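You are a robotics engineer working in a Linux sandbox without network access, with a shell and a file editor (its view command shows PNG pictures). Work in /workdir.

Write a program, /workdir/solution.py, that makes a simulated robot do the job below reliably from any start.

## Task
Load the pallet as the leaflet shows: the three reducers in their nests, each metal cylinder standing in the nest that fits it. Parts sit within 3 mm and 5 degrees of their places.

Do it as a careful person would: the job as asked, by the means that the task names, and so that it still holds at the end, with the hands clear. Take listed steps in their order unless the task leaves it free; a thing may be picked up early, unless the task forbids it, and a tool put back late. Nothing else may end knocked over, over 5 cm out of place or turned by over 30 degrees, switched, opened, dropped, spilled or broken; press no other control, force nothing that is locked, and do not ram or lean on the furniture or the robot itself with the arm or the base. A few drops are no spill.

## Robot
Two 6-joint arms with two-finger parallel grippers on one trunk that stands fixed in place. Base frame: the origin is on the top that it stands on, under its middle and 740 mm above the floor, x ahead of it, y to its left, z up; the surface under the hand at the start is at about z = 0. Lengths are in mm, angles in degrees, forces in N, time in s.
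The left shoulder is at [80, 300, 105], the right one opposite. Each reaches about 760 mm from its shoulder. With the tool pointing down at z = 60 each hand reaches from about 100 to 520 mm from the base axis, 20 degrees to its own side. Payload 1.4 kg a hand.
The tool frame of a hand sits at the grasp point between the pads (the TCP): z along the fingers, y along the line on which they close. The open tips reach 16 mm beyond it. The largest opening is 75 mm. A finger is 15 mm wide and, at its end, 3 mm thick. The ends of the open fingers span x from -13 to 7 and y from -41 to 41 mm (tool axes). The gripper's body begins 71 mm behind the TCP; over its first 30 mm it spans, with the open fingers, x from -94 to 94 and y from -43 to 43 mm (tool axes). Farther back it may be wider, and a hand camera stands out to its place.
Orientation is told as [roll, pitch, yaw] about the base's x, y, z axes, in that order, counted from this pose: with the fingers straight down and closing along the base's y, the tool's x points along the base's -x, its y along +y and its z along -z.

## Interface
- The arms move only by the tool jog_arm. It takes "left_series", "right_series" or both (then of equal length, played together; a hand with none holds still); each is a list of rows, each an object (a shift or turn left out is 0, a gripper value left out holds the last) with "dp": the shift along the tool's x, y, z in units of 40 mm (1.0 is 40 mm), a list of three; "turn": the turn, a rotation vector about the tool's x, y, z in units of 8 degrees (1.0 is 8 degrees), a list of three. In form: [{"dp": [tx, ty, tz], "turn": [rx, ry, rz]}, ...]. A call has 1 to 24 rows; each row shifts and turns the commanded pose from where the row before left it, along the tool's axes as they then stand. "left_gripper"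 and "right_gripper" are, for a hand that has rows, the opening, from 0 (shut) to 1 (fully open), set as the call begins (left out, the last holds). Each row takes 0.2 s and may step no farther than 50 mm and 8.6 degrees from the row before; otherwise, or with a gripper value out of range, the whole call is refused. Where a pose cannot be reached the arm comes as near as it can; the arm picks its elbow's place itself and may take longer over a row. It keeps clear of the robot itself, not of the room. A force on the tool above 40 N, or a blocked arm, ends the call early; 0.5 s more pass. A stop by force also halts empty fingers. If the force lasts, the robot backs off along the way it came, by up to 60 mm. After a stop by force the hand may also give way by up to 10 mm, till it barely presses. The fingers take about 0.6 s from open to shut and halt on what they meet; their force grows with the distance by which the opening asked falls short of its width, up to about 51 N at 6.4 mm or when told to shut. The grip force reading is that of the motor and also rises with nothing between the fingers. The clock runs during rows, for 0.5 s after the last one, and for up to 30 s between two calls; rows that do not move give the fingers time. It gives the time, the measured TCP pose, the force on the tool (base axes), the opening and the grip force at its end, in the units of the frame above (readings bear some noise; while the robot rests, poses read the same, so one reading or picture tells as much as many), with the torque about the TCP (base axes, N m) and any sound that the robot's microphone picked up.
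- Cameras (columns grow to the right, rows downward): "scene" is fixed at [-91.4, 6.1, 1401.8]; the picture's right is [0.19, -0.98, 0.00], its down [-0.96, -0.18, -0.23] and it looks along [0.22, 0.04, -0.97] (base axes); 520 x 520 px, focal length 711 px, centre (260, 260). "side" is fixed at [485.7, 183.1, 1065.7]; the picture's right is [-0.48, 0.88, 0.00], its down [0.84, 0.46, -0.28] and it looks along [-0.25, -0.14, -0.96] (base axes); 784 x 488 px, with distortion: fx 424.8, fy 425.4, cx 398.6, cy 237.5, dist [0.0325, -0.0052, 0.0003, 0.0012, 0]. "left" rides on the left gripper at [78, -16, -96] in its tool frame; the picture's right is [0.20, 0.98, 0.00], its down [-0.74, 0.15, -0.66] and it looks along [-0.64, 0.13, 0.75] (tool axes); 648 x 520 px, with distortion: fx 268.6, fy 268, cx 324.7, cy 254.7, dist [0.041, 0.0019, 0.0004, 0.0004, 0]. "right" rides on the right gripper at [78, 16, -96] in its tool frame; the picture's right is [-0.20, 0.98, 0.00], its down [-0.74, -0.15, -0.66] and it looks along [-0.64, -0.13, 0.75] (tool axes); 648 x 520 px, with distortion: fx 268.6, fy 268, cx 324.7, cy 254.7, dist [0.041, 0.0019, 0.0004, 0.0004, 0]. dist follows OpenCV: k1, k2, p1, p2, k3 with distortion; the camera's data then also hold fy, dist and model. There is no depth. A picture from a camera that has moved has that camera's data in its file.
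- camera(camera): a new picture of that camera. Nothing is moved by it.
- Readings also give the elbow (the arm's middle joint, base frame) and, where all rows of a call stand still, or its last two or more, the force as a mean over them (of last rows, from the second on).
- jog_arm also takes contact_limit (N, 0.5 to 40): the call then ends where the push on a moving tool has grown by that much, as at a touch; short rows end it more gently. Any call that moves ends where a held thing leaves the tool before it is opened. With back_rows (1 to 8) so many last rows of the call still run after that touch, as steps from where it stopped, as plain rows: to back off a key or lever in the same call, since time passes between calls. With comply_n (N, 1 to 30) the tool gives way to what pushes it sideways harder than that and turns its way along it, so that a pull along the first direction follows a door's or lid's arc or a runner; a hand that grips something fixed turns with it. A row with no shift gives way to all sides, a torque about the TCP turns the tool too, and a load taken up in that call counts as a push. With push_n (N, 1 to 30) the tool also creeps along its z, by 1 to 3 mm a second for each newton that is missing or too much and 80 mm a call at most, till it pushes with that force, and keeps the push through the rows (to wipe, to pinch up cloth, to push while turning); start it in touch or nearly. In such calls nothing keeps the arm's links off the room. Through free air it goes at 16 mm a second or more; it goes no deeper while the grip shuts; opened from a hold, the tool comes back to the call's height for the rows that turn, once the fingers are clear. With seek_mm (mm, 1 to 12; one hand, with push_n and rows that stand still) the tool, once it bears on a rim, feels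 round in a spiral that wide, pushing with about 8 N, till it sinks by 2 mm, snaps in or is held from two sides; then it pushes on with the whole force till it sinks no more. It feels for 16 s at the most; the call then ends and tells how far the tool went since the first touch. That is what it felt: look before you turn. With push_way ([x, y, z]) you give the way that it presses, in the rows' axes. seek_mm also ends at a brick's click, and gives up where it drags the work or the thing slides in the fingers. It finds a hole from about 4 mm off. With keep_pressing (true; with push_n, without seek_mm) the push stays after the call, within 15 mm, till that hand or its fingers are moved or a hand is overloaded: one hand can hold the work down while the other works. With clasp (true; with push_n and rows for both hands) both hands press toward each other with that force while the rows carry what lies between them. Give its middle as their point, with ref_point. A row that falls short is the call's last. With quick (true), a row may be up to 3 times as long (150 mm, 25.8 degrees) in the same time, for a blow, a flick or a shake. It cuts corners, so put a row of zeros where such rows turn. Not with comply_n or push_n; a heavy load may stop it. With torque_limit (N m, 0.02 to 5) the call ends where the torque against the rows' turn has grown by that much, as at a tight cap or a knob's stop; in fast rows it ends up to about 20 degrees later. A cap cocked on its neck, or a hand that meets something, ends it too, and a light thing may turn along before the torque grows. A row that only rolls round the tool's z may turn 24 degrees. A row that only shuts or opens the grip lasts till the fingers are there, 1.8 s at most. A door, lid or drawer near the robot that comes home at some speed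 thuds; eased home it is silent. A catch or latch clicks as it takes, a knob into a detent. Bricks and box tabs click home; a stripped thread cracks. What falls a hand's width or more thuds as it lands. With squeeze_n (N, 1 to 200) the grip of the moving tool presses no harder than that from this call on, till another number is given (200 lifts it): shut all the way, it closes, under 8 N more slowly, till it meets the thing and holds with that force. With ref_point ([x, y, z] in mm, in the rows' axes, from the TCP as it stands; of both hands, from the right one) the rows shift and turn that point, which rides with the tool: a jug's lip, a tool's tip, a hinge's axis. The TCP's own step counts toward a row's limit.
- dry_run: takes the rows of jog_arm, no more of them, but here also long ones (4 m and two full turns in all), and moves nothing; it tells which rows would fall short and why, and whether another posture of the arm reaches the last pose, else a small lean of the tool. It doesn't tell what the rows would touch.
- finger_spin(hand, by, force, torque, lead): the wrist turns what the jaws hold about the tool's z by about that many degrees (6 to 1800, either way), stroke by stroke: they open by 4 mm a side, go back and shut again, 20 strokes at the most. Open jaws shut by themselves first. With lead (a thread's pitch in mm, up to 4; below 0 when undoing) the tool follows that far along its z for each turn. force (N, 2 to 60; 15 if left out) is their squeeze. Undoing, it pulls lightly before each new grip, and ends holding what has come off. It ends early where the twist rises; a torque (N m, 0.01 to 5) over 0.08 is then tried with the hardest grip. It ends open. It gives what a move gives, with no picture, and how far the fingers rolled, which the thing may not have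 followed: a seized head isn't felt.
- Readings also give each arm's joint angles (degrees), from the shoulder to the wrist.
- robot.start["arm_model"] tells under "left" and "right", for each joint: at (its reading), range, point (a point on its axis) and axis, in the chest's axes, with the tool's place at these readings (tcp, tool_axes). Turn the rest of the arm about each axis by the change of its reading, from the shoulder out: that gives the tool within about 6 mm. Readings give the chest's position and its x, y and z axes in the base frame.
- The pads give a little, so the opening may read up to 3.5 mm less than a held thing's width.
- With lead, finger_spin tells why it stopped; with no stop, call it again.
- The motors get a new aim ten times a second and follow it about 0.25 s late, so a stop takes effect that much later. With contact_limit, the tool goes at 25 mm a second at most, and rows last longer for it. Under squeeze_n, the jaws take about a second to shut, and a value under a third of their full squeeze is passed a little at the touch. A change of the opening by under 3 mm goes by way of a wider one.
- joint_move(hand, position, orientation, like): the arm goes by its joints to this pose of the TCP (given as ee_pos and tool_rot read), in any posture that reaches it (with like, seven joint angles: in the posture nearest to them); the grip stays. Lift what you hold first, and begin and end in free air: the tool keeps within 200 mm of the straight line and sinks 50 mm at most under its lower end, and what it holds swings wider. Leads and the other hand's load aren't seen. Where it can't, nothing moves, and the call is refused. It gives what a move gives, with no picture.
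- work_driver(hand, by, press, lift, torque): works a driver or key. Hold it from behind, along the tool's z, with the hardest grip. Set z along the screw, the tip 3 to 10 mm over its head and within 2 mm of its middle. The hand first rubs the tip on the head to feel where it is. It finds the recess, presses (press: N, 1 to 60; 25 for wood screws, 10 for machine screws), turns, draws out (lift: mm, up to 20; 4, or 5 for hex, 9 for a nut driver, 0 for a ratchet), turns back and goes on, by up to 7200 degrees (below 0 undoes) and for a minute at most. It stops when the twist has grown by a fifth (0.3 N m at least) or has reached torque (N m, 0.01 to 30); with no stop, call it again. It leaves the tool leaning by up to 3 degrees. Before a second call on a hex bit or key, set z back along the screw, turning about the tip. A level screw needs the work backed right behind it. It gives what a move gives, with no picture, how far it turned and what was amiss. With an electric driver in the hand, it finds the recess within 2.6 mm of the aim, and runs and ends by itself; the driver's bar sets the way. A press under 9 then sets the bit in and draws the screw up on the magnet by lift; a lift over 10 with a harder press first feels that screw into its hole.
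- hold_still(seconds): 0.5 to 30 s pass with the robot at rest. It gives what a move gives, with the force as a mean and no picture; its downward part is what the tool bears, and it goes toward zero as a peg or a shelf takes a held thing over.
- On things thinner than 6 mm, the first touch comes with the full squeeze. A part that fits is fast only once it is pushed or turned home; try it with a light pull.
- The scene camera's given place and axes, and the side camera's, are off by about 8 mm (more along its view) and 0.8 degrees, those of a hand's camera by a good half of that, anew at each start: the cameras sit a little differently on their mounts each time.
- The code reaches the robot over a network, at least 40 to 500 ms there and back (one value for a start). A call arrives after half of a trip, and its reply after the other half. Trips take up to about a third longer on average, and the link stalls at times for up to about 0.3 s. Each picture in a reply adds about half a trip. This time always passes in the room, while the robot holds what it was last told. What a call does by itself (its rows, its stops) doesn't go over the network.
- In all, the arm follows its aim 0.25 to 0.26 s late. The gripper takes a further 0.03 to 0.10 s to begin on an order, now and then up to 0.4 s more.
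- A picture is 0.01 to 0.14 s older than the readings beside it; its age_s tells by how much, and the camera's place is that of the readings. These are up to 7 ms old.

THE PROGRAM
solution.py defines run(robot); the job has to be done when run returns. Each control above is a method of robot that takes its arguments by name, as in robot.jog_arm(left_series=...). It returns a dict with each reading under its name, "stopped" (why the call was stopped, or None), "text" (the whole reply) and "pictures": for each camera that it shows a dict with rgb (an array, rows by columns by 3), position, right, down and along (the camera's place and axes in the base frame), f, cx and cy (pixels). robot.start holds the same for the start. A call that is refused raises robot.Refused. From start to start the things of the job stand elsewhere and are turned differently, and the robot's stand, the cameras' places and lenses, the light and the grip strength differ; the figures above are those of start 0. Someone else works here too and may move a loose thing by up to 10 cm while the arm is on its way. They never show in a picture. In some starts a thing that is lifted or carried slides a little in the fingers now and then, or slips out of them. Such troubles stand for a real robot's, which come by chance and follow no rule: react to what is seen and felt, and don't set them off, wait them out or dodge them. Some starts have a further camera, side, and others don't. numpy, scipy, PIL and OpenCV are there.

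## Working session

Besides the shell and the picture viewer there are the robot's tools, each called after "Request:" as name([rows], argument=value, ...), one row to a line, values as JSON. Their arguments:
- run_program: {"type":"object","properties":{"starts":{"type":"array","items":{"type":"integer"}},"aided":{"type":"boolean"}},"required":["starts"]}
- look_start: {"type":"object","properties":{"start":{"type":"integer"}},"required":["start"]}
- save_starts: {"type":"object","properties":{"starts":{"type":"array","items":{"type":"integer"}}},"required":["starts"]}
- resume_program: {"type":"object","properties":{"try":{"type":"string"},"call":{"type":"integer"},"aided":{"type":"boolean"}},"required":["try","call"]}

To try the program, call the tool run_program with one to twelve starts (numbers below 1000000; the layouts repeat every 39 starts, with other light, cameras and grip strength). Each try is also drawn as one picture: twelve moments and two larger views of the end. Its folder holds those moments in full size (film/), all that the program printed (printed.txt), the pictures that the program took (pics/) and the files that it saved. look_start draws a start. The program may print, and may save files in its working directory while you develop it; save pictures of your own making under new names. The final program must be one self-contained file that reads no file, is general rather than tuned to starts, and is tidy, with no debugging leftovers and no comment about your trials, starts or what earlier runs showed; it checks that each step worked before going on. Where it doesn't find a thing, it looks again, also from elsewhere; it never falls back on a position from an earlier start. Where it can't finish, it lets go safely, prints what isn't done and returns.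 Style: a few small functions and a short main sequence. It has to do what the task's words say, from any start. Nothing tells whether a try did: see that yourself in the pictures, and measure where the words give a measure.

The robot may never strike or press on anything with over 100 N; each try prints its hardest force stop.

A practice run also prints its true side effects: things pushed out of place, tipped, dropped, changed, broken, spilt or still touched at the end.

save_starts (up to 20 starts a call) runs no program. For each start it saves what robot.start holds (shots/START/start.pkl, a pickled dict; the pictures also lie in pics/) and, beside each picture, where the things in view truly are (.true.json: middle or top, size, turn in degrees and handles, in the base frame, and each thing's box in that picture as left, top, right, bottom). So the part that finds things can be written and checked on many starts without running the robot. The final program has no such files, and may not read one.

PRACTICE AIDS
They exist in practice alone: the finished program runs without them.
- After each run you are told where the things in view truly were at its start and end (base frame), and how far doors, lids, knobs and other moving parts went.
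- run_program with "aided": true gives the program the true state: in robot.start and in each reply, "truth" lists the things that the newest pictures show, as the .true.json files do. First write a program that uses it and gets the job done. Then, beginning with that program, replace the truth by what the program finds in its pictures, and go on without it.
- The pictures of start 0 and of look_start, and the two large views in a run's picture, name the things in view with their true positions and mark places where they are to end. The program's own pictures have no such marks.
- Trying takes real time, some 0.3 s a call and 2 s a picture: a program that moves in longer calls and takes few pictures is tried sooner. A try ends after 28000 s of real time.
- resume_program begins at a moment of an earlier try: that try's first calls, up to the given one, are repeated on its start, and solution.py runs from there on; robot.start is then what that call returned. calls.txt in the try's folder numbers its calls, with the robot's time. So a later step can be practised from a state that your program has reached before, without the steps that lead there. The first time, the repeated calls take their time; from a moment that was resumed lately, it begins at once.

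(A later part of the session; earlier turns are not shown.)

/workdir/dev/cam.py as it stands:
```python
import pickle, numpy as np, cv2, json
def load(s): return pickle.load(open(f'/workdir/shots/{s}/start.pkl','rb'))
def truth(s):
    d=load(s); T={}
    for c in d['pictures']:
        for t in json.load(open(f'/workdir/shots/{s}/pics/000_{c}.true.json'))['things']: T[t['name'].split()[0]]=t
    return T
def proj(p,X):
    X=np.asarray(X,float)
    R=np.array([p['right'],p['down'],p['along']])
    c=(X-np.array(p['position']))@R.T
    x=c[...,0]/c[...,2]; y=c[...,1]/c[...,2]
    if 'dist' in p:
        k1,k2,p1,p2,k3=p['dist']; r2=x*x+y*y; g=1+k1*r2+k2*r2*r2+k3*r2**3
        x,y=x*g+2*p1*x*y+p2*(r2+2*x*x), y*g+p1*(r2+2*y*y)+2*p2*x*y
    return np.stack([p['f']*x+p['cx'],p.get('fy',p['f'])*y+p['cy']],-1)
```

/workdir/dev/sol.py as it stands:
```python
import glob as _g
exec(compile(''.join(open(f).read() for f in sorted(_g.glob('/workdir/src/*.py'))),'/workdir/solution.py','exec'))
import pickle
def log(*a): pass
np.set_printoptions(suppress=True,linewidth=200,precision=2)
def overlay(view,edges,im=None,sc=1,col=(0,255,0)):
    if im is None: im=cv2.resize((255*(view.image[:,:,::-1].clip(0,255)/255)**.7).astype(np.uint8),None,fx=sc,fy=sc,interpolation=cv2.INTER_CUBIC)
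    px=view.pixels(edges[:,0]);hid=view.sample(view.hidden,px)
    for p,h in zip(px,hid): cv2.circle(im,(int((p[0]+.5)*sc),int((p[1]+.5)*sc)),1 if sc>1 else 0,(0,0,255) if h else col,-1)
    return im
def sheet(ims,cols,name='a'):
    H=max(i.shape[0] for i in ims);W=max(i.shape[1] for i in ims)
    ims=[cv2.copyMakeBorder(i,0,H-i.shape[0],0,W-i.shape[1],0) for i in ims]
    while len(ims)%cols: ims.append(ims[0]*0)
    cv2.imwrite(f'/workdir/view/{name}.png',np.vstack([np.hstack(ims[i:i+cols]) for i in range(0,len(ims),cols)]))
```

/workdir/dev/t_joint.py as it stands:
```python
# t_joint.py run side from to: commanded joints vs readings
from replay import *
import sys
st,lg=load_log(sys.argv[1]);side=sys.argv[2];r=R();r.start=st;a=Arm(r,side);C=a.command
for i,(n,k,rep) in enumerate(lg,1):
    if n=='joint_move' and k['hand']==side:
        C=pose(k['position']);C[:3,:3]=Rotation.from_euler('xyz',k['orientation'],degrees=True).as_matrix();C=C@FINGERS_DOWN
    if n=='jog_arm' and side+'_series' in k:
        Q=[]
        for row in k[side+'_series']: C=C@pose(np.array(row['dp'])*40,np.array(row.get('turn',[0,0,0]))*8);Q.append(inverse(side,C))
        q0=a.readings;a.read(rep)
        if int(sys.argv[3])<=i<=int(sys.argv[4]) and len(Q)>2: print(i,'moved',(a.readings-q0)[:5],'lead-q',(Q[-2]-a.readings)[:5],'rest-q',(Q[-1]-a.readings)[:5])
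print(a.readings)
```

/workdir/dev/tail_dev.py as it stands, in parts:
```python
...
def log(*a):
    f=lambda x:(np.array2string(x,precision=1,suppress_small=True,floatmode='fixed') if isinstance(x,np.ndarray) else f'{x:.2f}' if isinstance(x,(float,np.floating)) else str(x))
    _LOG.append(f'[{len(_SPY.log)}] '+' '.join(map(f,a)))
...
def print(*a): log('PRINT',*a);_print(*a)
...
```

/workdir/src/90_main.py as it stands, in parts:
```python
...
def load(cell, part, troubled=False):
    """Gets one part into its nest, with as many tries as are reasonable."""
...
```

```bash
cd /workdir/dev && export OMP_NUM_THREADS=1; sed -i 's/C=a.command/C=forward(side,a.command)/; s/print(i,.moved.,/print(i,"cmd",Q[-1],"moved",/' t_joint.py; python3 t_joint.py 017_start16 right 262 280 | cut -c1-220; python3 - <<'E'
from replay import *
import glob,collections
for d in sorted(glob.glob('/workdir/runs/01[3-7]*/log.pkl')):
    st,lg=pickle.load(open(d,'rb'))
    for i,(n,k,rep) in enumerate(lg,1):
        if n!='dry_run':
            for l in rep.get('text','').split('\n'):
                if not l.startswith(('left_','right_','chest','time','taken')) and l and 'joints allow' not in l and 'start13' not in d and 'held thing' not in l: print(d[14:25],i,n,len(k.get('left_series',k.get('right_series',[]))),l[-110:])
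E
```

```text
262 cmd [ 60.35 -13.37 115.85  58.46  90.25   0.17] moved [  0.12  -0.97  11.24 -11.46  -0.41] lead-q [ 0.26 -2.23  0.54 -2.77 -1.  ] rest-q [-0.28 -1.17 -0.87 -1.22  0.16]
264 cmd [ 60.14 -12.63 118.33  55.61  90.05   0.02] moved [-0.83  0.95  2.58 -3.02  0.06] lead-q [-0.62 -0.13  0.52 -2.72 -0.78] rest-q [ 0.35 -1.38 -0.97 -1.05 -0.1 ]
265 cmd [ 60.31 -12.9  118.33  55.62  90.    -0.11] moved [ 0.65 -0.48  0.14 -0.06 -0.11] lead-q [ 0.69 -2.28 -0.96 -0.7  -1.18] rest-q [-0.13 -1.17 -1.11 -0.98 -0.04]
266 cmd [ 60.19 -12.89 118.33  55.62  89.97  -0.22] moved [-0.06  0.03 -0.05  0.02 -0.02] lead-q [-0.89 -0.88 -2.35  0.11 -0.83] rest-q [-0.19 -1.19 -1.06 -0.99 -0.05]
268 cmd [ 60.09 -12.51 121.6   52.02  89.95  -0.31] moved [ 0.    0.69  3.07 -3.67  0.  ] lead-q [-0.3  -0.41  0.65 -2.61 -0.07] rest-q [-0.3  -1.5  -0.87 -0.93 -0.07]
269 cmd [ 60.09 -11.85 125.1   47.86  89.95  -0.31] moved [-0.17  0.46  3.43 -3.9  -0.29] lead-q [-0.9  -0.21  0.72 -2.88 -0.5 ] rest-q [-0.12 -1.31 -0.8  -1.19  0.22]
270 cmd [ 60.09 -11.48 126.51  46.07  89.95  -0.31] moved [-0.12 -0.03  0.36 -0.43  0.09] lead-q [-0.32  0.18  1.78 -4.24  1.35] rest-q [ 0.   -0.91  0.26 -2.55  0.12]
272 cmd [ 59.83 -14.55 119.58  59.21  89.63   0.06] moved [ -0.42  -0.15 -10.04  12.9   -0.03] lead-q [-0.61 -4.83  2.07 -1.   -0.46] rest-q [ 0.09 -3.83  3.37 -2.4  -0.15]
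274 cmd [ 59.42 -11.74 113.17  64.3   89.59  -0.18] moved [-0.12  2.96 -6.57  5.01 -0.  ] lead-q [-0.21 -3.47  2.84 -1.52 -0.2 ] rest-q [-0.21 -3.98  3.53 -2.32 -0.2 ]
275 cmd [  0.08 -44.11  88.27  81.59  90.18  -0.81] moved [-31.45 -30.3  -25.85  19.28  22.57] lead-q [-28.91  -7.36   4.38  -3.77 -21.12] rest-q [-28.1   -6.05   4.47  -4.31 -22.18]
280 cmd [  0.08 -44.11  88.27  81.59  90.18  -0.81] moved [-27.76  -5.73   2.19  -2.53 -21.55] lead-q [-1.5  -0.6   0.71 -1.72 -2.38] rest-q [-0.69  0.72  0.62 -1.19 -1.32]
[  0.77 -44.83  87.65  82.77  91.49  -0.08]
014_start4/ 1046 jog_arm 5 hed as far as the arm can: row 3 (row 3: the arm would meet the robot's body; short by 4.0 mm and 0.0 degrees)
014_start4/ 2560 jog_arm 1 as the arm can: row 1 (row 1: the arm can't take that pose from this posture; short by 0.0 mm and 3.0 degrees)
014_start4/ 4122 jog_arm 5 hed as far as the arm can: row 3 (row 3: the arm would meet the robot's body; short by 3.0 mm and 0.0 degrees)
015_start7/ 1 jog_arm 13 head pan, tilt: [-6.7, 51.6]
015_start7/ 2 jog_arm 13 head pan, tilt: [-6.7, 51.6]
015_start7/ 3 jog_arm 12 head pan, tilt: [-6.7, 51.6]
015_start7/ 5 jog_arm 9 head pan, tilt: [-6.7, 51.6]
015_start7/ 7 jog_arm 6 head pan, tilt: [-6.7, 51.6]
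015_start7/ 9 jog_arm 7 head pan, tilt: [-6.7, 51.6]
015_start7/ 11 jog_arm 10 head pan, tilt: [-6.7, 51.6]
015_start7/ 13 jog_arm 8 head pan, tilt: [-6.7, 51.6]
015_start7/ 15 jog_arm 9 head pan, tilt: [-6.7, 51.6]
015_start7/ 17 jog_arm 9 head pan, tilt: [-6.7, 51.6]
015_start7/ 19 jog_arm 12 head pan, tilt: [-6.7, 51.6]
015_start7/ 20 jog_arm 10 head pan, tilt: [-6.7, 51.6]
015_start7/ 22 jog_arm 9 head pan, tilt: [-6.7, 51.6]
015_start7/ 24 jog_arm 6 head pan, tilt: [-6.7, 51.6]
015_start7/ 26 jog_arm 8 head pan, tilt: [-6.7, 51.6]
015_start7/ 28 jog_arm 9 head pan, tilt: [-6.7, 51.6]
015_start7/ 30 jog_arm 11 head pan, tilt: [-6.7, 51.6]
015_start7/ 32 jog_arm 10 head pan, tilt: [-6.7, 51.6]
015_start7/ 34 jog_arm 5 head pan, tilt: [-6.7, 51.6]
015_start7/ 38 jog_arm 24 head pan, tilt: [-6.7, 51.6]
015_start7/ 39 jog_arm 5 head pan, tilt: [-6.7, 51.6]
015_start7/ 41 jog_arm 9 head pan, tilt: [-6.7, 51.6]
015_start7/ 43 jog_arm 11 head pan, tilt: [-6.7, 51.6]
015_start7/ 44 jog_arm 24 head pan, tilt: [-6.7, 51.6]
015_start7/ 45 jog_arm 7 head pan, tilt: [-6.7, 51.6]
015_start7/ 47 jog_arm 23 head pan, tilt: [-6.7, 51.6]
015_start7/ 49 jog_arm 1 head pan, tilt: [-6.7, 51.6]
015_start7/ 50 jog_arm 12 head pan, tilt: [-6.7, 51.6]
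015_start7/ 52 jog_arm 8 head pan, tilt: [-6.7, 51.6]
015_start7/ 54 jog_arm 5 head pan, tilt: [-6.7, 51.6]
015_start7/ 55 jog_arm 5 head pan, tilt: [-6.7, 51.6]
015_start7/ 57 jog_arm 1 head pan, tilt: [-6.7, 51.6]
015_start7/ 58 jog_arm 7 head pan, tilt: [-6.7, 51.6]
015_start7/ 59 jog_arm 6 head pan, tilt: [-6.7, 51.6]
015_start7/ 60 jog_arm 21 head pan, tilt: [-6.7, 51.6]
015_start7/ 62 jog_arm 8 head pan, tilt: [-6.7, 51.6]
015_start7/ 63 jog_arm 5 head pan, tilt: [-6.7, 51.6]
015_start7/ 65 jog_arm 5 head pan, tilt: [-6.7, 51.6]
015_start7/ 66 jog_arm 4 head pan, tilt: [-6.7, 51.6]
015_start7/ 67 jog_arm 4 head pan, tilt: [-6.7, 51.6]
015_start7/ 69 jog_arm 4 head pan, tilt: [-6.7, 51.6]
015_start7/ 70 jog_arm 4 head pan, tilt: [-6.7, 51.6]
015_start7/ 71 jog_arm 4 head pan, tilt: [-6.7, 51.6]
015_start7/ 73 jog_arm 7 head pan, tilt: [-6.7, 51.6]
015_start7/ 74 jog_arm 6 head pan, tilt: [-6.7, 51.6]
015_start7/ 75 jog_arm 1 head pan, tilt: [-6.7, 51.6]
015_start7/ 76 jog_arm 6 head pan, tilt: [-6.7, 51.6]
015_start7/ 78 jog_arm 5 head pan, tilt: [-6.7, 51.6]
015_start7/ 79 jog_arm 1 head pan, tilt: [-6.7, 51.6]
015_start7/ 80 jog_arm 19 head pan, tilt: [-6.7, 51.6]
015_start7/ 82 jog_arm 8 head pan, tilt: [-6.7, 51.6]
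015_start7/ 83 jog_arm 4 head pan, tilt: [-6.7, 51.6]
015_start7/ 85 jog_arm 1 head pan, tilt: [-6.7, 51.6]
015_start7/ 86 jog_arm 6 head pan, tilt: [-6.7, 51.6]
015_start7/ 87 jog_arm 1 head pan, tilt: [-6.7, 51.6]
015_start7/ 88 jog_arm 11 head pan, tilt: [-6.7, 51.6]
015_start7/ 90 jog_arm 11 head pan, tilt: [-6.7, 51.6]
015_start7/ 92 jog_arm 11 head pan, tilt: [-6.7, 51.6]
015_start7/ 94 jog_arm 12 head pan, tilt: [-6.7, 51.6]
015_start7/ 96 jog_arm 11 head pan, tilt: [-6.7, 51.6]
015_start7/ 98 jog_arm 10 head pan, tilt: [-6.7, 51.6]
015_start7/ 100 jog_arm 19 head pan, tilt: [-6.7, 51.6]
015_start7/ 101 jog_arm 8 head pan, tilt: [-6.7, 51.6]
015_start7/ 103 jog_arm 13 head pan, tilt: [-6.7, 51.6]
015_start7/ 105 jog_arm 4 head pan, tilt: [-6.7, 51.6]
015_start7/ 106 jog_arm 13 head pan, tilt: [-6.7, 51.6]
015_start7/ 108 jog_arm 14 head pan, tilt: [-6.7, 51.6]
015_start7/ 110 jog_arm 11 head pan, tilt: [-6.7, 51.6]
015_start7/ 112 jog_arm 13 head pan, tilt: [-6.7, 51.6]
015_start7/ 114 jog_arm 17 head pan, tilt: [-6.7, 51.6]
015_start7/ 115 jog_arm 1 head pan, tilt: [-6.7, 51.6]
015_start7/ 116 jog_arm 11 head pan, tilt: [-6.7, 51.6]
015_start7/ 118 jog_arm 9 head pan, tilt: [-6.7, 51.6]
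015_start7/ 120 jog_arm 5 head pan, tilt: [-6.7, 51.6]
015_start7/ 121 jog_arm 5 head pan, tilt: [-6.7, 51.6]
015_start7/ 122 jog_arm 4 head pan, tilt: [-6.7, 51.6]
015_start7/ 124 jog_arm 1 head pan, tilt: [-6.7, 51.6]
015_start7/ 125 jog_arm 7 head pan, tilt: [-6.7, 51.6]
015_start7/ 126 jog_arm 6 head pan, tilt: [-6.7, 51.6]
015_start7/ 127 jog_arm 16 head pan, tilt: [-6.7, 51.6]
015_start7/ 129 jog_arm 8 head pan, tilt: [-6.7, 51.6]
015_start7/ 130 jog_arm 4 head pan, tilt: [-6.7, 51.6]
015_start7/ 132 jog_arm 4 head pan, tilt: [-6.7, 51.6]
015_start7/ 133 jog_arm 4 head pan, tilt: [-6.7, 51.6]
015_start7/ 134 jog_arm 4 head pan, tilt: [-6.7, 51.6]
015_start7/ 136 jog_arm 7 head pan, tilt: [-6.7, 51.6]
015_start7/ 137 jog_arm 7 head pan, tilt: [-6.7, 51.6]
015_start7/ 138 jog_arm 8 head pan, tilt: [-6.7, 51.6]
015_start7/ 139 jog_arm 8 head pan, tilt: [-6.7, 51.6]
015_start7/ 140 jog_arm 4 head pan, tilt: [-6.7, 51.6]
015_start7/ 142 jog_arm 7 head pan, tilt: [-6.7, 51.6]
015_start7/ 143 jog_arm 7 head pan, tilt: [-6.7, 51.6]
015_start7/ 144 jog_arm 8 head pan, tilt: [-6.7, 51.6]
015_start7/ 145 jog_arm 9 head pan, tilt: [-6.7, 51.6]
015_start7/ 146 jog_arm 9 head pan, tilt: [-6.7, 51.6]
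015_start7/ 147 jog_arm 6 head pan, tilt: [-6.7, 51.6]
015_start7/ 149 jog_arm 4 head pan, tilt: [-6.7, 51.6]
015_start7/ 150 jog_arm 4 head pan, tilt: [-6.7, 51.6]
015_start7/ 151 jog_arm 4 head pan, tilt: [-6.7, 51.6]
015_start7/ 153 jog_arm 7 head pan, tilt: [-6.7, 51.6]
015_start7/ 154 jog_arm 6 head pan, tilt: [-6.7, 51.6]
015_start7/ 155 jog_arm 1 head pan, tilt: [-6.7, 51.6]
015_start7/ 156 jog_arm 6 head pan, tilt: [-6.7, 51.6]
015_start7/ 158 jog_arm 5 head pan, tilt: [-6.7, 51.6]
015_start7/ 170 jog_arm 1 head pan, tilt: [-6.7, 51.6]
015_start7/ 171 jog_arm 20 head pan, tilt: [-6.7, 51.6]
015_start7/ 173 jog_arm 8 head pan, tilt: [-6.7, 51.6]
015_start7/ 175 jog_arm 5 head pan, tilt: [-6.7, 51.6]
015_start7/ 176 jog_arm 5 head pan, tilt: [-6.7, 51.6]
015_start7/ 178 jog_arm 1 head pan, tilt: [-6.7, 51.6]
015_start7/ 179 jog_arm 7 head pan, tilt: [-6.7, 51.6]
015_start7/ 180 jog_arm 6 head pan, tilt: [-6.7, 51.6]
015_start7/ 181 jog_arm 18 head pan, tilt: [-6.7, 51.6]
015_start7/ 183 jog_arm 8 head pan, tilt: [-6.7, 51.6]
015_start7/ 184 jog_arm 4 head pan, tilt: [-6.7, 51.6]
015_start7/ 186 jog_arm 5 head pan, tilt: [-6.7, 51.6]
015_start7/ 188 jog_arm 7 head pan, tilt: [-6.7, 51.6]
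015_start7/ 189 jog_arm 6 head pan, tilt: [-6.7, 51.6]
015_start7/ 190 jog_arm 1 head pan, tilt: [-6.7, 51.6]
015_start7/ 191 jog_arm 6 head pan, tilt: [-6.7, 51.6]
015_start7/ 193 jog_arm 5 head pan, tilt: [-6.7, 51.6]
015_start7/ 194 jog_arm 13 head pan, tilt: [-6.7, 51.6]
015_start7/ 195 jog_arm 1 head pan, tilt: [-6.7, 51.6]
015_start7/ 196 jog_arm 6 head pan, tilt: [-6.7, 51.6]
015_start7/ 198 jog_arm 8 head pan, tilt: [-6.7, 51.6]
015_start7/ 200 jog_arm 5 head pan, tilt: [-6.7, 51.6]
015_start7/ 201 jog_arm 5 head pan, tilt: [-6.7, 51.6]
015_start7/ 203 jog_arm 1 head pan, tilt: [-6.7, 51.6]
015_start7/ 204 jog_arm 7 head pan, tilt: [-6.7, 51.6]
015_start7/ 205 jog_arm 6 head pan, tilt: [-6.7, 51.6]
015_start7/ 206 jog_arm 16 head pan, tilt: [-6.7, 51.6]
015_start7/ 208 jog_arm 7 head pan, tilt: [-6.7, 51.6]
015_start7/ 209 jog_arm 4 head pan, tilt: [-6.7, 51.6]
015_start7/ 211 jog_arm 5 head pan, tilt: [-6.7, 51.6]
015_start7/ 212 jog_arm 4 head pan, tilt: [-6.7, 51.6]
015_start7/ 213 jog_arm 4 head pan, tilt: [-6.7, 51.6]
015_start7/ 215 jog_arm 4 head pan, tilt: [-6.7, 51.6]
015_start7/ 217 jog_arm 7 head pan, tilt: [-6.7, 51.6]
015_start7/ 218 jog_arm 7 head pan, tilt: [-6.7, 51.6]
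015_start7/ 219 jog_arm 8 head pan, tilt: [-6.7, 51.6]
015_start7/ 220 jog_arm 8 head pan, tilt: [-6.7, 51.6]
015_start7/ 221 jog_arm 9 head pan, tilt: [-6.7, 51.6]
015_start7/ 222 jog_arm 9 head pan, tilt: [-6.7, 51.6]
015_start7/ 223 jog_arm 5 head pan, tilt: [-6.7, 51.6]
015_start7/ 225 jog_arm 7 head pan, tilt: [-6.7, 51.6]
015_start7/ 226 jog_arm 7 head pan, tilt: [-6.7, 51.6]
015_start7/ 227 jog_arm 6 head pan, tilt: [-6.7, 51.6]
015_start7/ 228 jog_arm 1 head pan, tilt: [-6.7, 51.6]
015_start7/ 229 jog_arm 6 head pan, tilt: [-6.7, 51.6]
015_start7/ 231 jog_arm 4 head pan, tilt: [-6.7, 51.6]
015_start7/ 232 jog_arm 1 head pan, tilt: [-6.7, 51.6]
015_start7/ 233 jog_arm 18 head pan, tilt: [-6.7, 51.6]
015_start7/ 235 jog_arm 8 head pan, tilt: [-6.7, 51.6]
015_start7/ 237 jog_arm 5 head pan, tilt: [-6.7, 51.6]
015_start7/ 238 jog_arm 5 head pan, tilt: [-6.7, 51.6]
015_start7/ 240 jog_arm 1 head pan, tilt: [-6.7, 51.6]
015_start7/ 241 jog_arm 7 head pan, tilt: [-6.7, 51.6]
015_start7/ 242 jog_arm 6 head pan, tilt: [-6.7, 51.6]
015_start7/ 243 joint_move 0 head pan, tilt: [-6.7, 51.6]
015_start7/ 244 jog_arm 1 head pan, tilt: [-6.7, 51.6]
015_start7/ 245 jog_arm 1 head pan, tilt: [-6.7, 51.6]
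015_start7/ 246 jog_arm 4 head pan, tilt: [-6.7, 51.6]
015_start7/ 247 jog_arm 12 head pan, tilt: [-6.7, 51.6]
015_start7/ 248 jog_arm 10 head pan, tilt: [-6.7, 51.6]
015_start7/ 250 jog_arm 11 head pan, tilt: [-6.7, 51.6]
015_start7/ 252 jog_arm 6 head pan, tilt: [-6.7, 51.6]
015_start7/ 254 jog_arm 7 head pan, tilt: [-6.7, 51.6]
015_start7/ 256 jog_arm 15 head pan, tilt: [-6.7, 51.6]
015_start7/ 258 jog_arm 24 head pan, tilt: [-6.7, 51.6]
015_start7/ 259 jog_arm 4 head pan, tilt: [-6.7, 51.6]
015_start7/ 261 jog_arm 24 head pan, tilt: [-6.7, 51.6]
015_start7/ 262 jog_arm 5 head pan, tilt: [-6.7, 51.6]
015_start7/ 264 jog_arm 14 head pan, tilt: [-6.7, 51.6]
015_start7/ 266 jog_arm 9 head pan, tilt: [-6.7, 51.6]
015_start7/ 268 jog_arm 13 head pan, tilt: [-6.7, 51.6]
015_start7/ 270 jog_arm 16 head pan, tilt: [-6.7, 51.6]
015_start7/ 272 jog_arm 11 head pan, tilt: [-6.7, 51.6]
015_start7/ 274 jog_arm 15 head pan, tilt: [-6.7, 51.6]
015_start7/ 276 jog_arm 8 head pan, tilt: [-6.7, 51.6]
015_start7/ 278 jog_arm 10 head pan, tilt: [-6.7, 51.6]
015_start7/ 279 jog_arm 11 head pan, tilt: [-6.7, 51.6]
015_start7/ 281 jog_arm 8 head pan, tilt: [-6.7, 51.6]
015_start7/ 283 jog_arm 10 head pan, tilt: [-6.7, 51.6]
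015_start7/ 285 jog_arm 14 head pan, tilt: [-6.7, 51.6]
015_start7/ 287 jog_arm 10 head pan, tilt: [-6.7, 51.6]
015_start7/ 288 jog_arm 7 head pan, tilt: [-6.7, 51.6]
015_start7/ 290 jog_arm 13 head pan, tilt: [-6.7, 51.6]
015_start7/ 292 jog_arm 17 head pan, tilt: [-6.7, 51.6]
015_start7/ 294 jog_arm 14 head pan, tilt: [-6.7, 51.6]
015_start7/ 296 jog_arm 19 head pan, tilt: [-6.7, 51.6]
015_start7/ 297 jog_arm 11 head pan, tilt: [-6.7, 51.6]
015_start7/ 299 jog_arm 10 head pan, tilt: [-6.7, 51.6]
015_start7/ 301 jog_arm 9 head pan, tilt: [-6.7, 51.6]
015_start7/ 303 jog_arm 18 head pan, tilt: [-6.7, 51.6]
015_start7/ 305 jog_arm 14 head pan, tilt: [-6.7, 51.6]
015_start7/ 306 jog_arm 8 head pan, tilt: [-6.7, 51.6]
015_start7/ 308 jog_arm 23 head pan, tilt: [-6.7, 51.6]
015_start7/ 310 jog_arm 16 head pan, tilt: [-6.7, 51.6]
015_start7/ 312 jog_arm 8 head pan, tilt: [-6.7, 51.6]
015_start7/ 314 jog_arm 1 head pan, tilt: [-6.7, 51.6]
015_start7/ 315 jog_arm 1 head pan, tilt: [-6.7, 51.6]
015_start7/ 316 jog_arm 18 head pan, tilt: [-6.7, 51.6]
015_start7/ 317 jog_arm 8 head pan, tilt: [-6.7, 51.6]
015_start7/ 319 jog_arm 9 head pan, tilt: [-6.7, 51.6]
015_start7/ 321 jog_arm 12 head pan, tilt: [-6.7, 51.6]
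015_start7/ 323 jog_arm 13 head pan, tilt: [-6.7, 51.6]
015_start7/ 325 jog_arm 16 head pan, tilt: [-6.7, 51.6]
015_start7/ 327 jog_arm 24 head pan, tilt: [-6.7, 51.6]
015_start7/ 328 jog_arm 9 head pan, tilt: [-6.7, 51.6]
015_start7/ 330 jog_arm 21 head pan, tilt: [-6.7, 51.6]
015_start7/ 331 jog_arm 13 head pan, tilt: [-6.7, 51.6]
015_start7/ 333 jog_arm 6 head pan, tilt: [-6.7, 51.6]
015_start7/ 335 jog_arm 13 head pan, tilt: [-6.7, 51.6]
015_start7/ 337 jog_arm 14 head pan, tilt: [-6.7, 51.6]
015_start7/ 339 jog_arm 8 head pan, tilt: [-6.7, 51.6]
015_start7/ 341 jog_arm 10 head pan, tilt: [-6.7, 51.6]
015_start7/ 343 jog_arm 15 head pan, tilt: [-6.7, 51.6]
015_start7/ 345 jog_arm 18 head pan, tilt: [-6.7, 51.6]
015_start7/ 347 jog_arm 11 head pan, tilt: [-6.7, 51.6]
015_start7/ 348 jog_arm 10 head pan, tilt: [-6.7, 51.6]
015_start7/ 350 jog_arm 11 head pan, tilt: [-6.7, 51.6]
015_start7/ 352 jog_arm 10 head pan, tilt: [-6.7, 51.6]
015_start7/ 354 jog_arm 14 head pan, tilt: [-6.7, 51.6]
015_start7/ 356 jog_arm 20 head pan, tilt: [-6.7, 51.6]
015_start7/ 357 jog_arm 8 head pan, tilt: [-6.7, 51.6]
015_start7/ 359 jog_arm 16 head pan, tilt: [-6.7, 51.6]
015_start7/ 361 jog_arm 10 head pan, tilt: [-6.7, 51.6]
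015_start7/ 363 jog_arm 13 head pan, tilt: [-6.7, 51.6]
015_start7/ 365 jog_arm 16 head pan, tilt: [-6.7, 51.6]
015_start7/ 366 jog_arm 7 head pan, tilt: [-6.7, 51.6]
< truncated lines 246-429 >
...2 jog_arm 6 head pan, tilt: [-6.7, 51.6]
015_start7/ 694 jog_arm 11 head pan, tilt: [-6.7, 51.6]
015_start7/ 696 jog_arm 14 head pan, tilt: [-6.7, 51.6]
015_start7/ 698 jog_arm 8 head pan, tilt: [-6.7, 51.6]
015_start7/ 700 jog_arm 21 head pan, tilt: [-6.7, 51.6]
015_start7/ 701 jog_arm 8 head pan, tilt: [-6.7, 51.6]
015_start7/ 703 jog_arm 12 head pan, tilt: [-6.7, 51.6]
015_start7/ 705 jog_arm 11 head pan, tilt: [-6.7, 51.6]
015_start7/ 707 jog_arm 14 head pan, tilt: [-6.7, 51.6]
015_start7/ 709 jog_arm 18 head pan, tilt: [-6.7, 51.6]
015_start7/ 710 jog_arm 5 head pan, tilt: [-6.7, 51.6]
015_start7/ 712 jog_arm 14 head pan, tilt: [-6.7, 51.6]
015_start7/ 714 jog_arm 22 head pan, tilt: [-6.7, 51.6]
015_start7/ 716 jog_arm 17 head pan, tilt: [-6.7, 51.6]
015_start7/ 718 jog_arm 1 head pan, tilt: [-6.7, 51.6]
015_start7/ 719 jog_arm 1 head pan, tilt: [-6.7, 51.6]
016_start10 85 jog_arm 6 heard: thud
016_start10 173 jog_arm 9 ached as far as the arm can: row 1 (row 1: the arm would meet the other arm; short by 11.0 mm and 2.0 degrees)
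016_start6/ 202 jog_arm 4 the left forearm leant on something, up to 4 N
016_start6/ 205 jog_arm 4 ached as far as the arm can: row 1 (row 1: the arm would meet the other arm; short by 15.0 mm and 2.0 degrees)
016_start6/ 206 jog_arm 4 ached as far as the arm can: row 1 (row 1: the arm would meet the other arm; short by 27.0 mm and 4.0 degrees)
016_start6/ 208 jog_arm 4 ached as far as the arm can: row 1 (row 1: the arm would meet the other arm; short by 21.0 mm and 4.0 degrees)
016_start6/ 209 jog_arm 4 ached as far as the arm can: row 1 (row 1: the arm would meet the other arm; short by 30.0 mm and 5.0 degrees)
016_start6/ 210 jog_arm 4 ached as far as the arm can: row 1 (row 1: the arm would meet the other arm; short by 30.0 mm and 5.0 degrees)
016_start6/ 212 jog_arm 4 ached as far as the arm can: row 1 (row 1: the arm would meet the other arm; short by 20.0 mm and 4.0 degrees)
016_start6/ 213 jog_arm 4 ached as far as the arm can: row 1 (row 1: the arm would meet the other arm; short by 36.0 mm and 6.0 degrees)
016_start6/ 214 jog_arm 4 ached as far as the arm can: row 1 (row 1: the arm would meet the other arm; short by 38.0 mm and 6.0 degrees)
016_start6/ 216 jog_arm 4 ached as far as the arm can: row 1 (row 1: the arm would meet the other arm; short by 12.0 mm and 2.0 degrees)
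016_start6/ 217 jog_arm 4 ached as far as the arm can: row 1 (row 1: the arm would meet the other arm; short by 40.0 mm and 7.0 degrees)
016_start6/ 218 jog_arm 4 ached as far as the arm can: row 1 (row 1: the arm would meet the other arm; short by 39.0 mm and 7.0 degrees)
016_start6/ 220 jog_arm 4 ached as far as the arm can: row 1 (row 1: the arm would meet the other arm; short by 24.0 mm and 4.0 degrees)
016_start6/ 221 jog_arm 4 ached as far as the arm can: row 1 (row 1: the arm would meet the other arm; short by 26.0 mm and 4.0 degrees)
016_start6/ 222 jog_arm 4 ached as far as the arm can: row 1 (row 1: the arm would meet the other arm; short by 30.0 mm and 5.0 degrees)
016_start7/ 1 jog_arm 13 head pan, tilt: [-6.7, 51.6]
016_start7/ 2 jog_arm 13 head pan, tilt: [-6.7, 51.6]
016_start7/ 3 jog_arm 12 head pan, tilt: [-6.7, 51.6]
016_start7/ 5 jog_arm 9 head pan, tilt: [-6.7, 51.6]
016_start7/ 7 jog_arm 6 head pan, tilt: [-6.7, 51.6]
016_start7/ 9 jog_arm 7 head pan, tilt: [-6.7, 51.6]
016_start7/ 11 jog_arm 10 head pan, tilt: [-6.7, 51.6]
016_start7/ 13 jog_arm 8 head pan, tilt: [-6.7, 51.6]
016_start7/ 15 jog_arm 9 head pan, tilt: [-6.7, 51.6]
016_start7/ 17 jog_arm 9 head pan, tilt: [-6.7, 51.6]
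016_start7/ 19 jog_arm 12 head pan, tilt: [-6.7, 51.6]
016_start7/ 20 jog_arm 10 head pan, tilt: [-6.7, 51.6]
016_start7/ 22 jog_arm 9 head pan, tilt: [-6.7, 51.6]
016_start7/ 24 jog_arm 6 head pan, tilt: [-6.7, 51.6]
016_start7/ 26 jog_arm 8 head pan, tilt: [-6.7, 51.6]
016_start7/ 28 jog_arm 9 head pan, tilt: [-6.7, 51.6]
016_start7/ 30 jog_arm 11 head pan, tilt: [-6.7, 51.6]
016_start7/ 32 jog_arm 10 head pan, tilt: [-6.7, 51.6]
016_start7/ 34 jog_arm 5 head pan, tilt: [-6.7, 51.6]
016_start7/ 38 jog_arm 24 head pan, tilt: [-6.7, 51.6]
016_start7/ 39 jog_arm 5 head pan, tilt: [-6.7, 51.6]
016_start7/ 41 jog_arm 9 head pan, tilt: [-6.7, 51.6]
016_start7/ 43 jog_arm 11 head pan, tilt: [-6.7, 51.6]
016_start7/ 44 jog_arm 24 head pan, tilt: [-6.7, 51.6]
016_start7/ 45 jog_arm 7 head pan, tilt: [-6.7, 51.6]
016_start7/ 47 jog_arm 23 head pan, tilt: [-6.7, 51.6]
016_start7/ 49 jog_arm 1 head pan, tilt: [-6.7, 51.6]
016_start7/ 50 jog_arm 13 head pan, tilt: [-6.7, 51.6]
016_start7/ 52 jog_arm 8 head pan, tilt: [-6.7, 51.6]
016_start7/ 54 jog_arm 5 head pan, tilt: [-6.7, 51.6]
016_start7/ 55 jog_arm 5 head pan, tilt: [-6.7, 51.6]
016_start7/ 57 jog_arm 1 head pan, tilt: [-6.7, 51.6]
016_start7/ 58 jog_arm 7 head pan, tilt: [-6.7, 51.6]
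016_start7/ 59 jog_arm 6 head pan, tilt: [-6.7, 51.6]
016_start7/ 60 jog_arm 21 head pan, tilt: [-6.7, 51.6]
016_start7/ 62 jog_arm 8 head pan, tilt: [-6.7, 51.6]
016_start7/ 63 jog_arm 4 head pan, tilt: [-6.7, 51.6]
016_start7/ 65 jog_arm 4 head pan, tilt: [-6.7, 51.6]
016_start7/ 66 jog_arm 4 head pan, tilt: [-6.7, 51.6]
016_start7/ 67 jog_arm 4 head pan, tilt: [-6.7, 51.6]
016_start7/ 69 jog_arm 4 head pan, tilt: [-6.7, 51.6]
016_start7/ 70 jog_arm 4 head pan, tilt: [-6.7, 51.6]
016_start7/ 71 jog_arm 4 head pan, tilt: [-6.7, 51.6]
016_start7/ 73 jog_arm 4 head pan, tilt: [-6.7, 51.6]
016_start7/ 74 jog_arm 4 head pan, tilt: [-6.7, 51.6]
016_start7/ 75 jog_arm 4 head pan, tilt: [-6.7, 51.6]
016_start7/ 77 jog_arm 7 head pan, tilt: [-6.7, 51.6]
016_start7/ 78 jog_arm 6 head pan, tilt: [-6.7, 51.6]
016_start7/ 79 jog_arm 1 head pan, tilt: [-6.7, 51.6]
016_start7/ 80 jog_arm 6 head pan, tilt: [-6.7, 51.6]
016_start7/ 82 jog_arm 6 head pan, tilt: [-6.7, 51.6]
016_start7/ 83 jog_arm 1 head pan, tilt: [-6.7, 51.6]
016_start7/ 84 jog_arm 19 head pan, tilt: [-6.7, 51.6]
016_start7/ 86 jog_arm 8 head pan, tilt: [-6.7, 51.6]
016_start7/ 88 jog_arm 5 head pan, tilt: [-6.7, 51.6]
016_start7/ 89 jog_arm 5 head pan, tilt: [-6.7, 51.6]
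016_start7/ 91 jog_arm 1 head pan, tilt: [-6.7, 51.6]
016_start7/ 92 jog_arm 7 head pan, tilt: [-6.7, 51.6]
016_start7/ 93 jog_arm 6 head pan, tilt: [-6.7, 51.6]
016_start7/ 94 jog_arm 18 head pan, tilt: [-6.7, 51.6]
016_start7/ 96 jog_arm 8 head pan, tilt: [-6.7, 51.6]
016_start7/ 98 jog_arm 4 head pan, tilt: [-6.7, 51.6]
016_start7/ 99 jog_arm 4 head pan, tilt: [-6.7, 51.6]
016_start7/ 100 jog_arm 4 head pan, tilt: [-6.7, 51.6]
016_start7/ 102 jog_arm 7 head pan, tilt: [-6.7, 51.6]
016_start7/ 103 jog_arm 6 head pan, tilt: [-6.7, 51.6]
016_start7/ 104 jog_arm 1 head pan, tilt: [-6.7, 51.6]
016_start7/ 105 jog_arm 6 head pan, tilt: [-6.7, 51.6]
016_start7/ 107 jog_arm 5 head pan, tilt: [-6.7, 51.6]
016_start7/ 117 jog_arm 1 head pan, tilt: [-6.7, 51.6]
016_start7/ 118 jog_arm 19 head pan, tilt: [-6.7, 51.6]
016_start7/ 120 jog_arm 8 head pan, tilt: [-6.7, 51.6]
016_start7/ 122 jog_arm 5 head pan, tilt: [-6.7, 51.6]
016_start7/ 123 jog_arm 5 head pan, tilt: [-6.7, 51.6]
016_start7/ 125 jog_arm 1 head pan, tilt: [-6.7, 51.6]
016_start7/ 126 jog_arm 7 head pan, tilt: [-6.7, 51.6]
016_start7/ 127 jog_arm 5 head pan, tilt: [-6.7, 51.6]
016_start7/ 128 jog_arm 17 head pan, tilt: [-6.7, 51.6]
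016_start7/ 130 jog_arm 8 head pan, tilt: [-6.7, 51.6]
016_start7/ 131 jog_arm 4 head pan, tilt: [-6.7, 51.6]
016_start7/ 132 jog_arm 4 head pan, tilt: [-6.7, 51.6]
016_start7/ 134 jog_arm 5 head pan, tilt: [-6.7, 51.6]
016_start7/ 136 jog_arm 7 head pan, tilt: [-6.7, 51.6]
016_start7/ 137 jog_arm 6 head pan, tilt: [-6.7, 51.6]
016_start7/ 138 jog_arm 1 head pan, tilt: [-6.7, 51.6]
016_start7/ 139 jog_arm 6 head pan, tilt: [-6.7, 51.6]
016_start7/ 141 jog_arm 5 head pan, tilt: [-6.7, 51.6]
016_start7/ 142 jog_arm 12 head pan, tilt: [-6.7, 51.6]
016_start7/ 143 jog_arm 1 head pan, tilt: [-6.7, 51.6]
016_start7/ 144 jog_arm 6 head pan, tilt: [-6.7, 51.6]
016_start7/ 146 jog_arm 8 head pan, tilt: [-6.7, 51.6]
016_start7/ 148 jog_arm 5 head pan, tilt: [-6.7, 51.6]
016_start7/ 149 jog_arm 5 head pan, tilt: [-6.7, 51.6]
016_start7/ 150 jog_arm 4 head pan, tilt: [-6.7, 51.6]
016_start7/ 152 jog_arm 1 head pan, tilt: [-6.7, 51.6]
016_start7/ 153 jog_arm 7 head pan, tilt: [-6.7, 51.6]
016_start7/ 154 jog_arm 6 head pan, tilt: [-6.7, 51.6]
016_start7/ 155 jog_arm 17 head pan, tilt: [-6.7, 51.6]
016_start7/ 157 jog_arm 7 head pan, tilt: [-6.7, 51.6]
016_start7/ 158 jog_arm 4 head pan, tilt: [-6.7, 51.6]
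016_start7/ 160 jog_arm 4 head pan, tilt: [-6.7, 51.6]
016_start7/ 161 jog_arm 4 head pan, tilt: [-6.7, 51.6]
016_start7/ 162 jog_arm 4 head pan, tilt: [-6.7, 51.6]
016_start7/ 164 jog_arm 4 head pan, tilt: [-6.7, 51.6]
016_start7/ 166 jog_arm 7 head pan, tilt: [-6.7, 51.6]
016_start7/ 167 jog_arm 7 head pan, tilt: [-6.7, 51.6]
016_start7/ 168 jog_arm 5 head pan, tilt: [-6.7, 51.6]
016_start7/ 169 jog_arm 1 head pan, tilt: [-6.7, 51.6]
016_start7/ 170 jog_arm 6 head pan, tilt: [-6.7, 51.6]
016_start7/ 172 jog_arm 4 head pan, tilt: [-6.7, 51.6]
016_start7/ 173 jog_arm 1 head pan, tilt: [-6.7, 51.6]
016_start7/ 174 jog_arm 19 head pan, tilt: [-6.7, 51.6]
016_start7/ 176 jog_arm 8 head pan, tilt: [-6.7, 51.6]
016_start7/ 178 jog_arm 5 head pan, tilt: [-6.7, 51.6]
016_start7/ 179 jog_arm 5 head pan, tilt: [-6.7, 51.6]
016_start7/ 181 jog_arm 1 head pan, tilt: [-6.7, 51.6]
016_start7/ 182 jog_arm 7 head pan, tilt: [-6.7, 51.6]
016_start7/ 183 jog_arm 6 head pan, tilt: [-6.7, 51.6]
016_start7/ 184 jog_arm 17 head pan, tilt: [-6.7, 51.6]
016_start7/ 186 jog_arm 7 head pan, tilt: [-6.7, 51.6]
016_start7/ 187 jog_arm 4 head pan, tilt: [-6.7, 51.6]
016_start7/ 189 jog_arm 5 head pan, tilt: [-6.7, 51.6]
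016_start7/ 190 jog_arm 4 head pan, tilt: [-6.7, 51.6]
016_start7/ 192 jog_arm 4 head pan, tilt: [-6.7, 51.6]
016_start7/ 194 jog_arm 4 head pan, tilt: [-6.7, 51.6]
016_start7/ 195 jog_arm 4 head pan, tilt: [-6.7, 51.6]
016_start7/ 197 jog_arm 4 head pan, tilt: [-6.7, 51.6]
016_start7/ 199 jog_arm 7 head pan, tilt: [-6.7, 51.6]
016_start7/ 200 jog_arm 7 head pan, tilt: [-6.7, 51.6]
016_start7/ 201 jog_arm 8 head pan, tilt: [-6.7, 51.6]
016_start7/ 202 jog_arm 8 head pan, tilt: [-6.7, 51.6]
016_start7/ 203 jog_arm 9 head pan, tilt: [-6.7, 51.6]
016_start7/ 204 jog_arm 9 head pan, tilt: [-6.7, 51.6]
016_start7/ 205 jog_arm 6 head pan, tilt: [-6.7, 51.6]
016_start7/ 207 jog_arm 8 head pan, tilt: [-6.7, 51.6]
016_start7/ 209 jog_arm 5 head pan, tilt: [-6.7, 51.6]
016_start7/ 210 jog_arm 4 head pan, tilt: [-6.7, 51.6]
016_start7/ 211 jog_arm 4 head pan, tilt: [-6.7, 51.6]
016_start7/ 213 jog_arm 7 head pan, tilt: [-6.7, 51.6]
016_start7/ 214 jog_arm 7 head pan, tilt: [-6.7, 51.6]
016_start7/ 215 jog_arm 5 head pan, tilt: [-6.7, 51.6]
016_start7/ 216 jog_arm 1 head pan, tilt: [-6.7, 51.6]
016_start7/ 217 jog_arm 6 head pan, tilt: [-6.7, 51.6]
016_start7/ 219 jog_arm 4 head pan, tilt: [-6.7, 51.6]
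016_start7/ 220 jog_arm 1 head pan, tilt: [-6.7, 51.6]
016_start7/ 221 jog_arm 9 head pan, tilt: [-6.7, 51.6]
016_start7/ 223 jog_arm 8 head pan, tilt: [-6.7, 51.6]
016_start7/ 225 jog_arm 5 head pan, tilt: [-6.7, 51.6]
016_start7/ 226 jog_arm 5 head pan, tilt: [-6.7, 51.6]
016_start7/ 228 jog_arm 1 head pan, tilt: [-6.7, 51.6]
016_start7/ 229 jog_arm 7 head pan, tilt: [-6.7, 51.6]
016_start7/ 230 jog_arm 6 head pan, tilt: [-6.7, 51.6]
016_start7/ 231 jog_arm 11 head pan, tilt: [-6.7, 51.6]
016_start7/ 233 jog_arm 7 head pan, tilt: [-6.7, 51.6]
016_start7/ 234 jog_arm 4 head pan, tilt: [-6.7, 51.6]
016_start7/ 236 jog_arm 5 head pan, tilt: [-6.7, 51.6]
016_start7/ 237 jog_arm 4 head pan, tilt: [-6.7, 51.6]
016_start7/ 238 jog_arm 4 head pan, tilt: [-6.7, 51.6]
016_start7/ 240 jog_arm 4 head pan, tilt: [-6.7, 51.6]
016_start7/ 242 jog_arm 4 head pan, tilt: [-6.7, 51.6]
016_start7/ 244 jog_arm 7 head pan, tilt: [-6.7, 51.6]
016_start7/ 245 jog_arm 7 head pan, tilt: [-6.7, 51.6]
016_start7/ 246 jog_arm 1 head pan, tilt: [-6.7, 51.6]
016_start7/ 247 jog_arm 6 head pan, tilt: [-6.7, 51.6]
016_start7/ 249 jog_arm 4 head pan, tilt: [-6.7, 51.6]
016_start7/ 266 jog_arm 1 head pan, tilt: [-6.7, 51.6]
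016_start7/ 267 jog_arm 24 head pan, tilt: [-6.7, 51.6]
016_start7/ 268 jog_arm 7 head pan, tilt: [-6.7, 51.6]
016_start7/ 270 jog_arm 8 head pan, tilt: [-6.7, 51.6]
016_start7/ 272 jog_arm 5 head pan, tilt: [-6.7, 51.6]
016_start7/ 273 jog_arm 5 head pan, tilt: [-6.7, 51.6]
016_start7/ 275 jog_arm 1 head pan, tilt: [-6.7, 51.6]
016_start7/ 276 jog_arm 7 head pan, tilt: [-6.7, 51.6]
016_start7/ 277 jog_arm 6 head pan, tilt: [-6.7, 51.6]
016_start7/ 278 jog_arm 24 head pan, tilt: [-6.7, 51.6]
016_start7/ 279 jog_arm 9 head pan, tilt: [-6.7, 51.6]
016_start7/ 281 jog_arm 6 head pan, tilt: [-6.7, 51.6]
016_start7/ 282 jog_arm 4 head pan, tilt: [-6.7, 51.6]
016_start7/ 283 jog_arm 4 head pan, tilt: [-6.7, 51.6]
016_start7/ 285 jog_arm 5 head pan, tilt: [-6.7, 51.6]
016_start7/ 286 jog_arm 4 head pan, tilt: [-6.7, 51.6]
016_start7/ 287 jog_arm 4 head pan, tilt: [-6.7, 51.6]
016_start7/ 289 jog_arm 7 head pan, tilt: [-6.7, 51.6]
016_start7/ 290 jog_arm 7 head pan, tilt: [-6.7, 51.6]
016_start7/ 291 jog_arm 7 head pan, tilt: [-6.7, 51.6]
016_start7/ 292 jog_arm 1 head pan, tilt: [-6.7, 51.6]
016_start7/ 293 jog_arm 6 head pan, tilt: [-6.7, 51.6]
016_start7/ 295 jog_arm 4 head pan, tilt: [-6.7, 51.6]
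016_start7/ 296 jog_arm 1 head pan, tilt: [-6.7, 51.6]
016_start7/ 297 jog_arm 14 head pan, tilt: [-6.7, 51.6]
016_start7/ 299 jog_arm 1 head pan, tilt: [-6.7, 51.6]
016_start7/ 300 jog_arm 4 head pan, tilt: [-6.7, 51.6]
016_start7/ 302 jog_arm 1 head pan, tilt: [-6.7, 51.6]
016_start7/ 303 jog_arm 6 head pan, tilt: [-6.7, 51.6]
016_start7/ 305 jog_arm 1 head pan, tilt: [-6.7, 51.6]
016_start7/ 306 jog_arm 7 head pan, tilt: [-6.7, 51.6]
016_start7/ 308 jog_arm 1 head pan, tilt: [-6.7, 51.6]
016_start7/ 309 jog_arm 7 head pan, tilt: [-6.7, 51.6]
016_start7/ 311 jog_arm 1 head pan, tilt: [-6.7, 51.6]
016_start7/ 312 jog_arm 6 head pan, tilt: [-6.7, 51.6]
016_start7/ 314 jog_arm 1 head pan, tilt: [-6.7, 51.6]
016_start7/ 315 jog_arm 4 head pan, tilt: [-6.7, 51.6]
016_start7/ 317 jog_arm 1 head pan, tilt: [-6.7, 51.6]
016_start7/ 318 jog_arm 1 head pan, tilt: [-6.7, 51.6]
016_start7/ 319 jog_arm 1 head pan, tilt: [-6.7, 51.6]
016_start7/ 320 jog_arm 22 head pan, tilt: [-6.7, 51.6]
017_start10 565 jog_arm 14 heard: thud
017_start10 638 jog_arm 1 as the arm can: row 1 (row 1: the arm can't take that pose from this posture; short by 0.0 mm and 3.0 degrees)
017_start10 650 jog_arm 21 ar as the arm can: row 19 (row 19: joint 4 at its end (1 is at the shoulder); short by 4.0 mm and 1.0 degrees)
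017_start14 315 jog_arm 19 heard: thud
017_start15 112 jog_arm 6 heard: thud
017_start16 271 jog_arm 1 as the arm can: row 1 (row 1: the arm can't take that pose from this posture; short by 0.0 mm and 3.0 degrees)
017_start16 275 jog_arm 17 ar as the arm can: row 15 (row 15: joint 4 at its end (1 is at the shoulder); short by 9.0 mm and 2.0 degrees)
```

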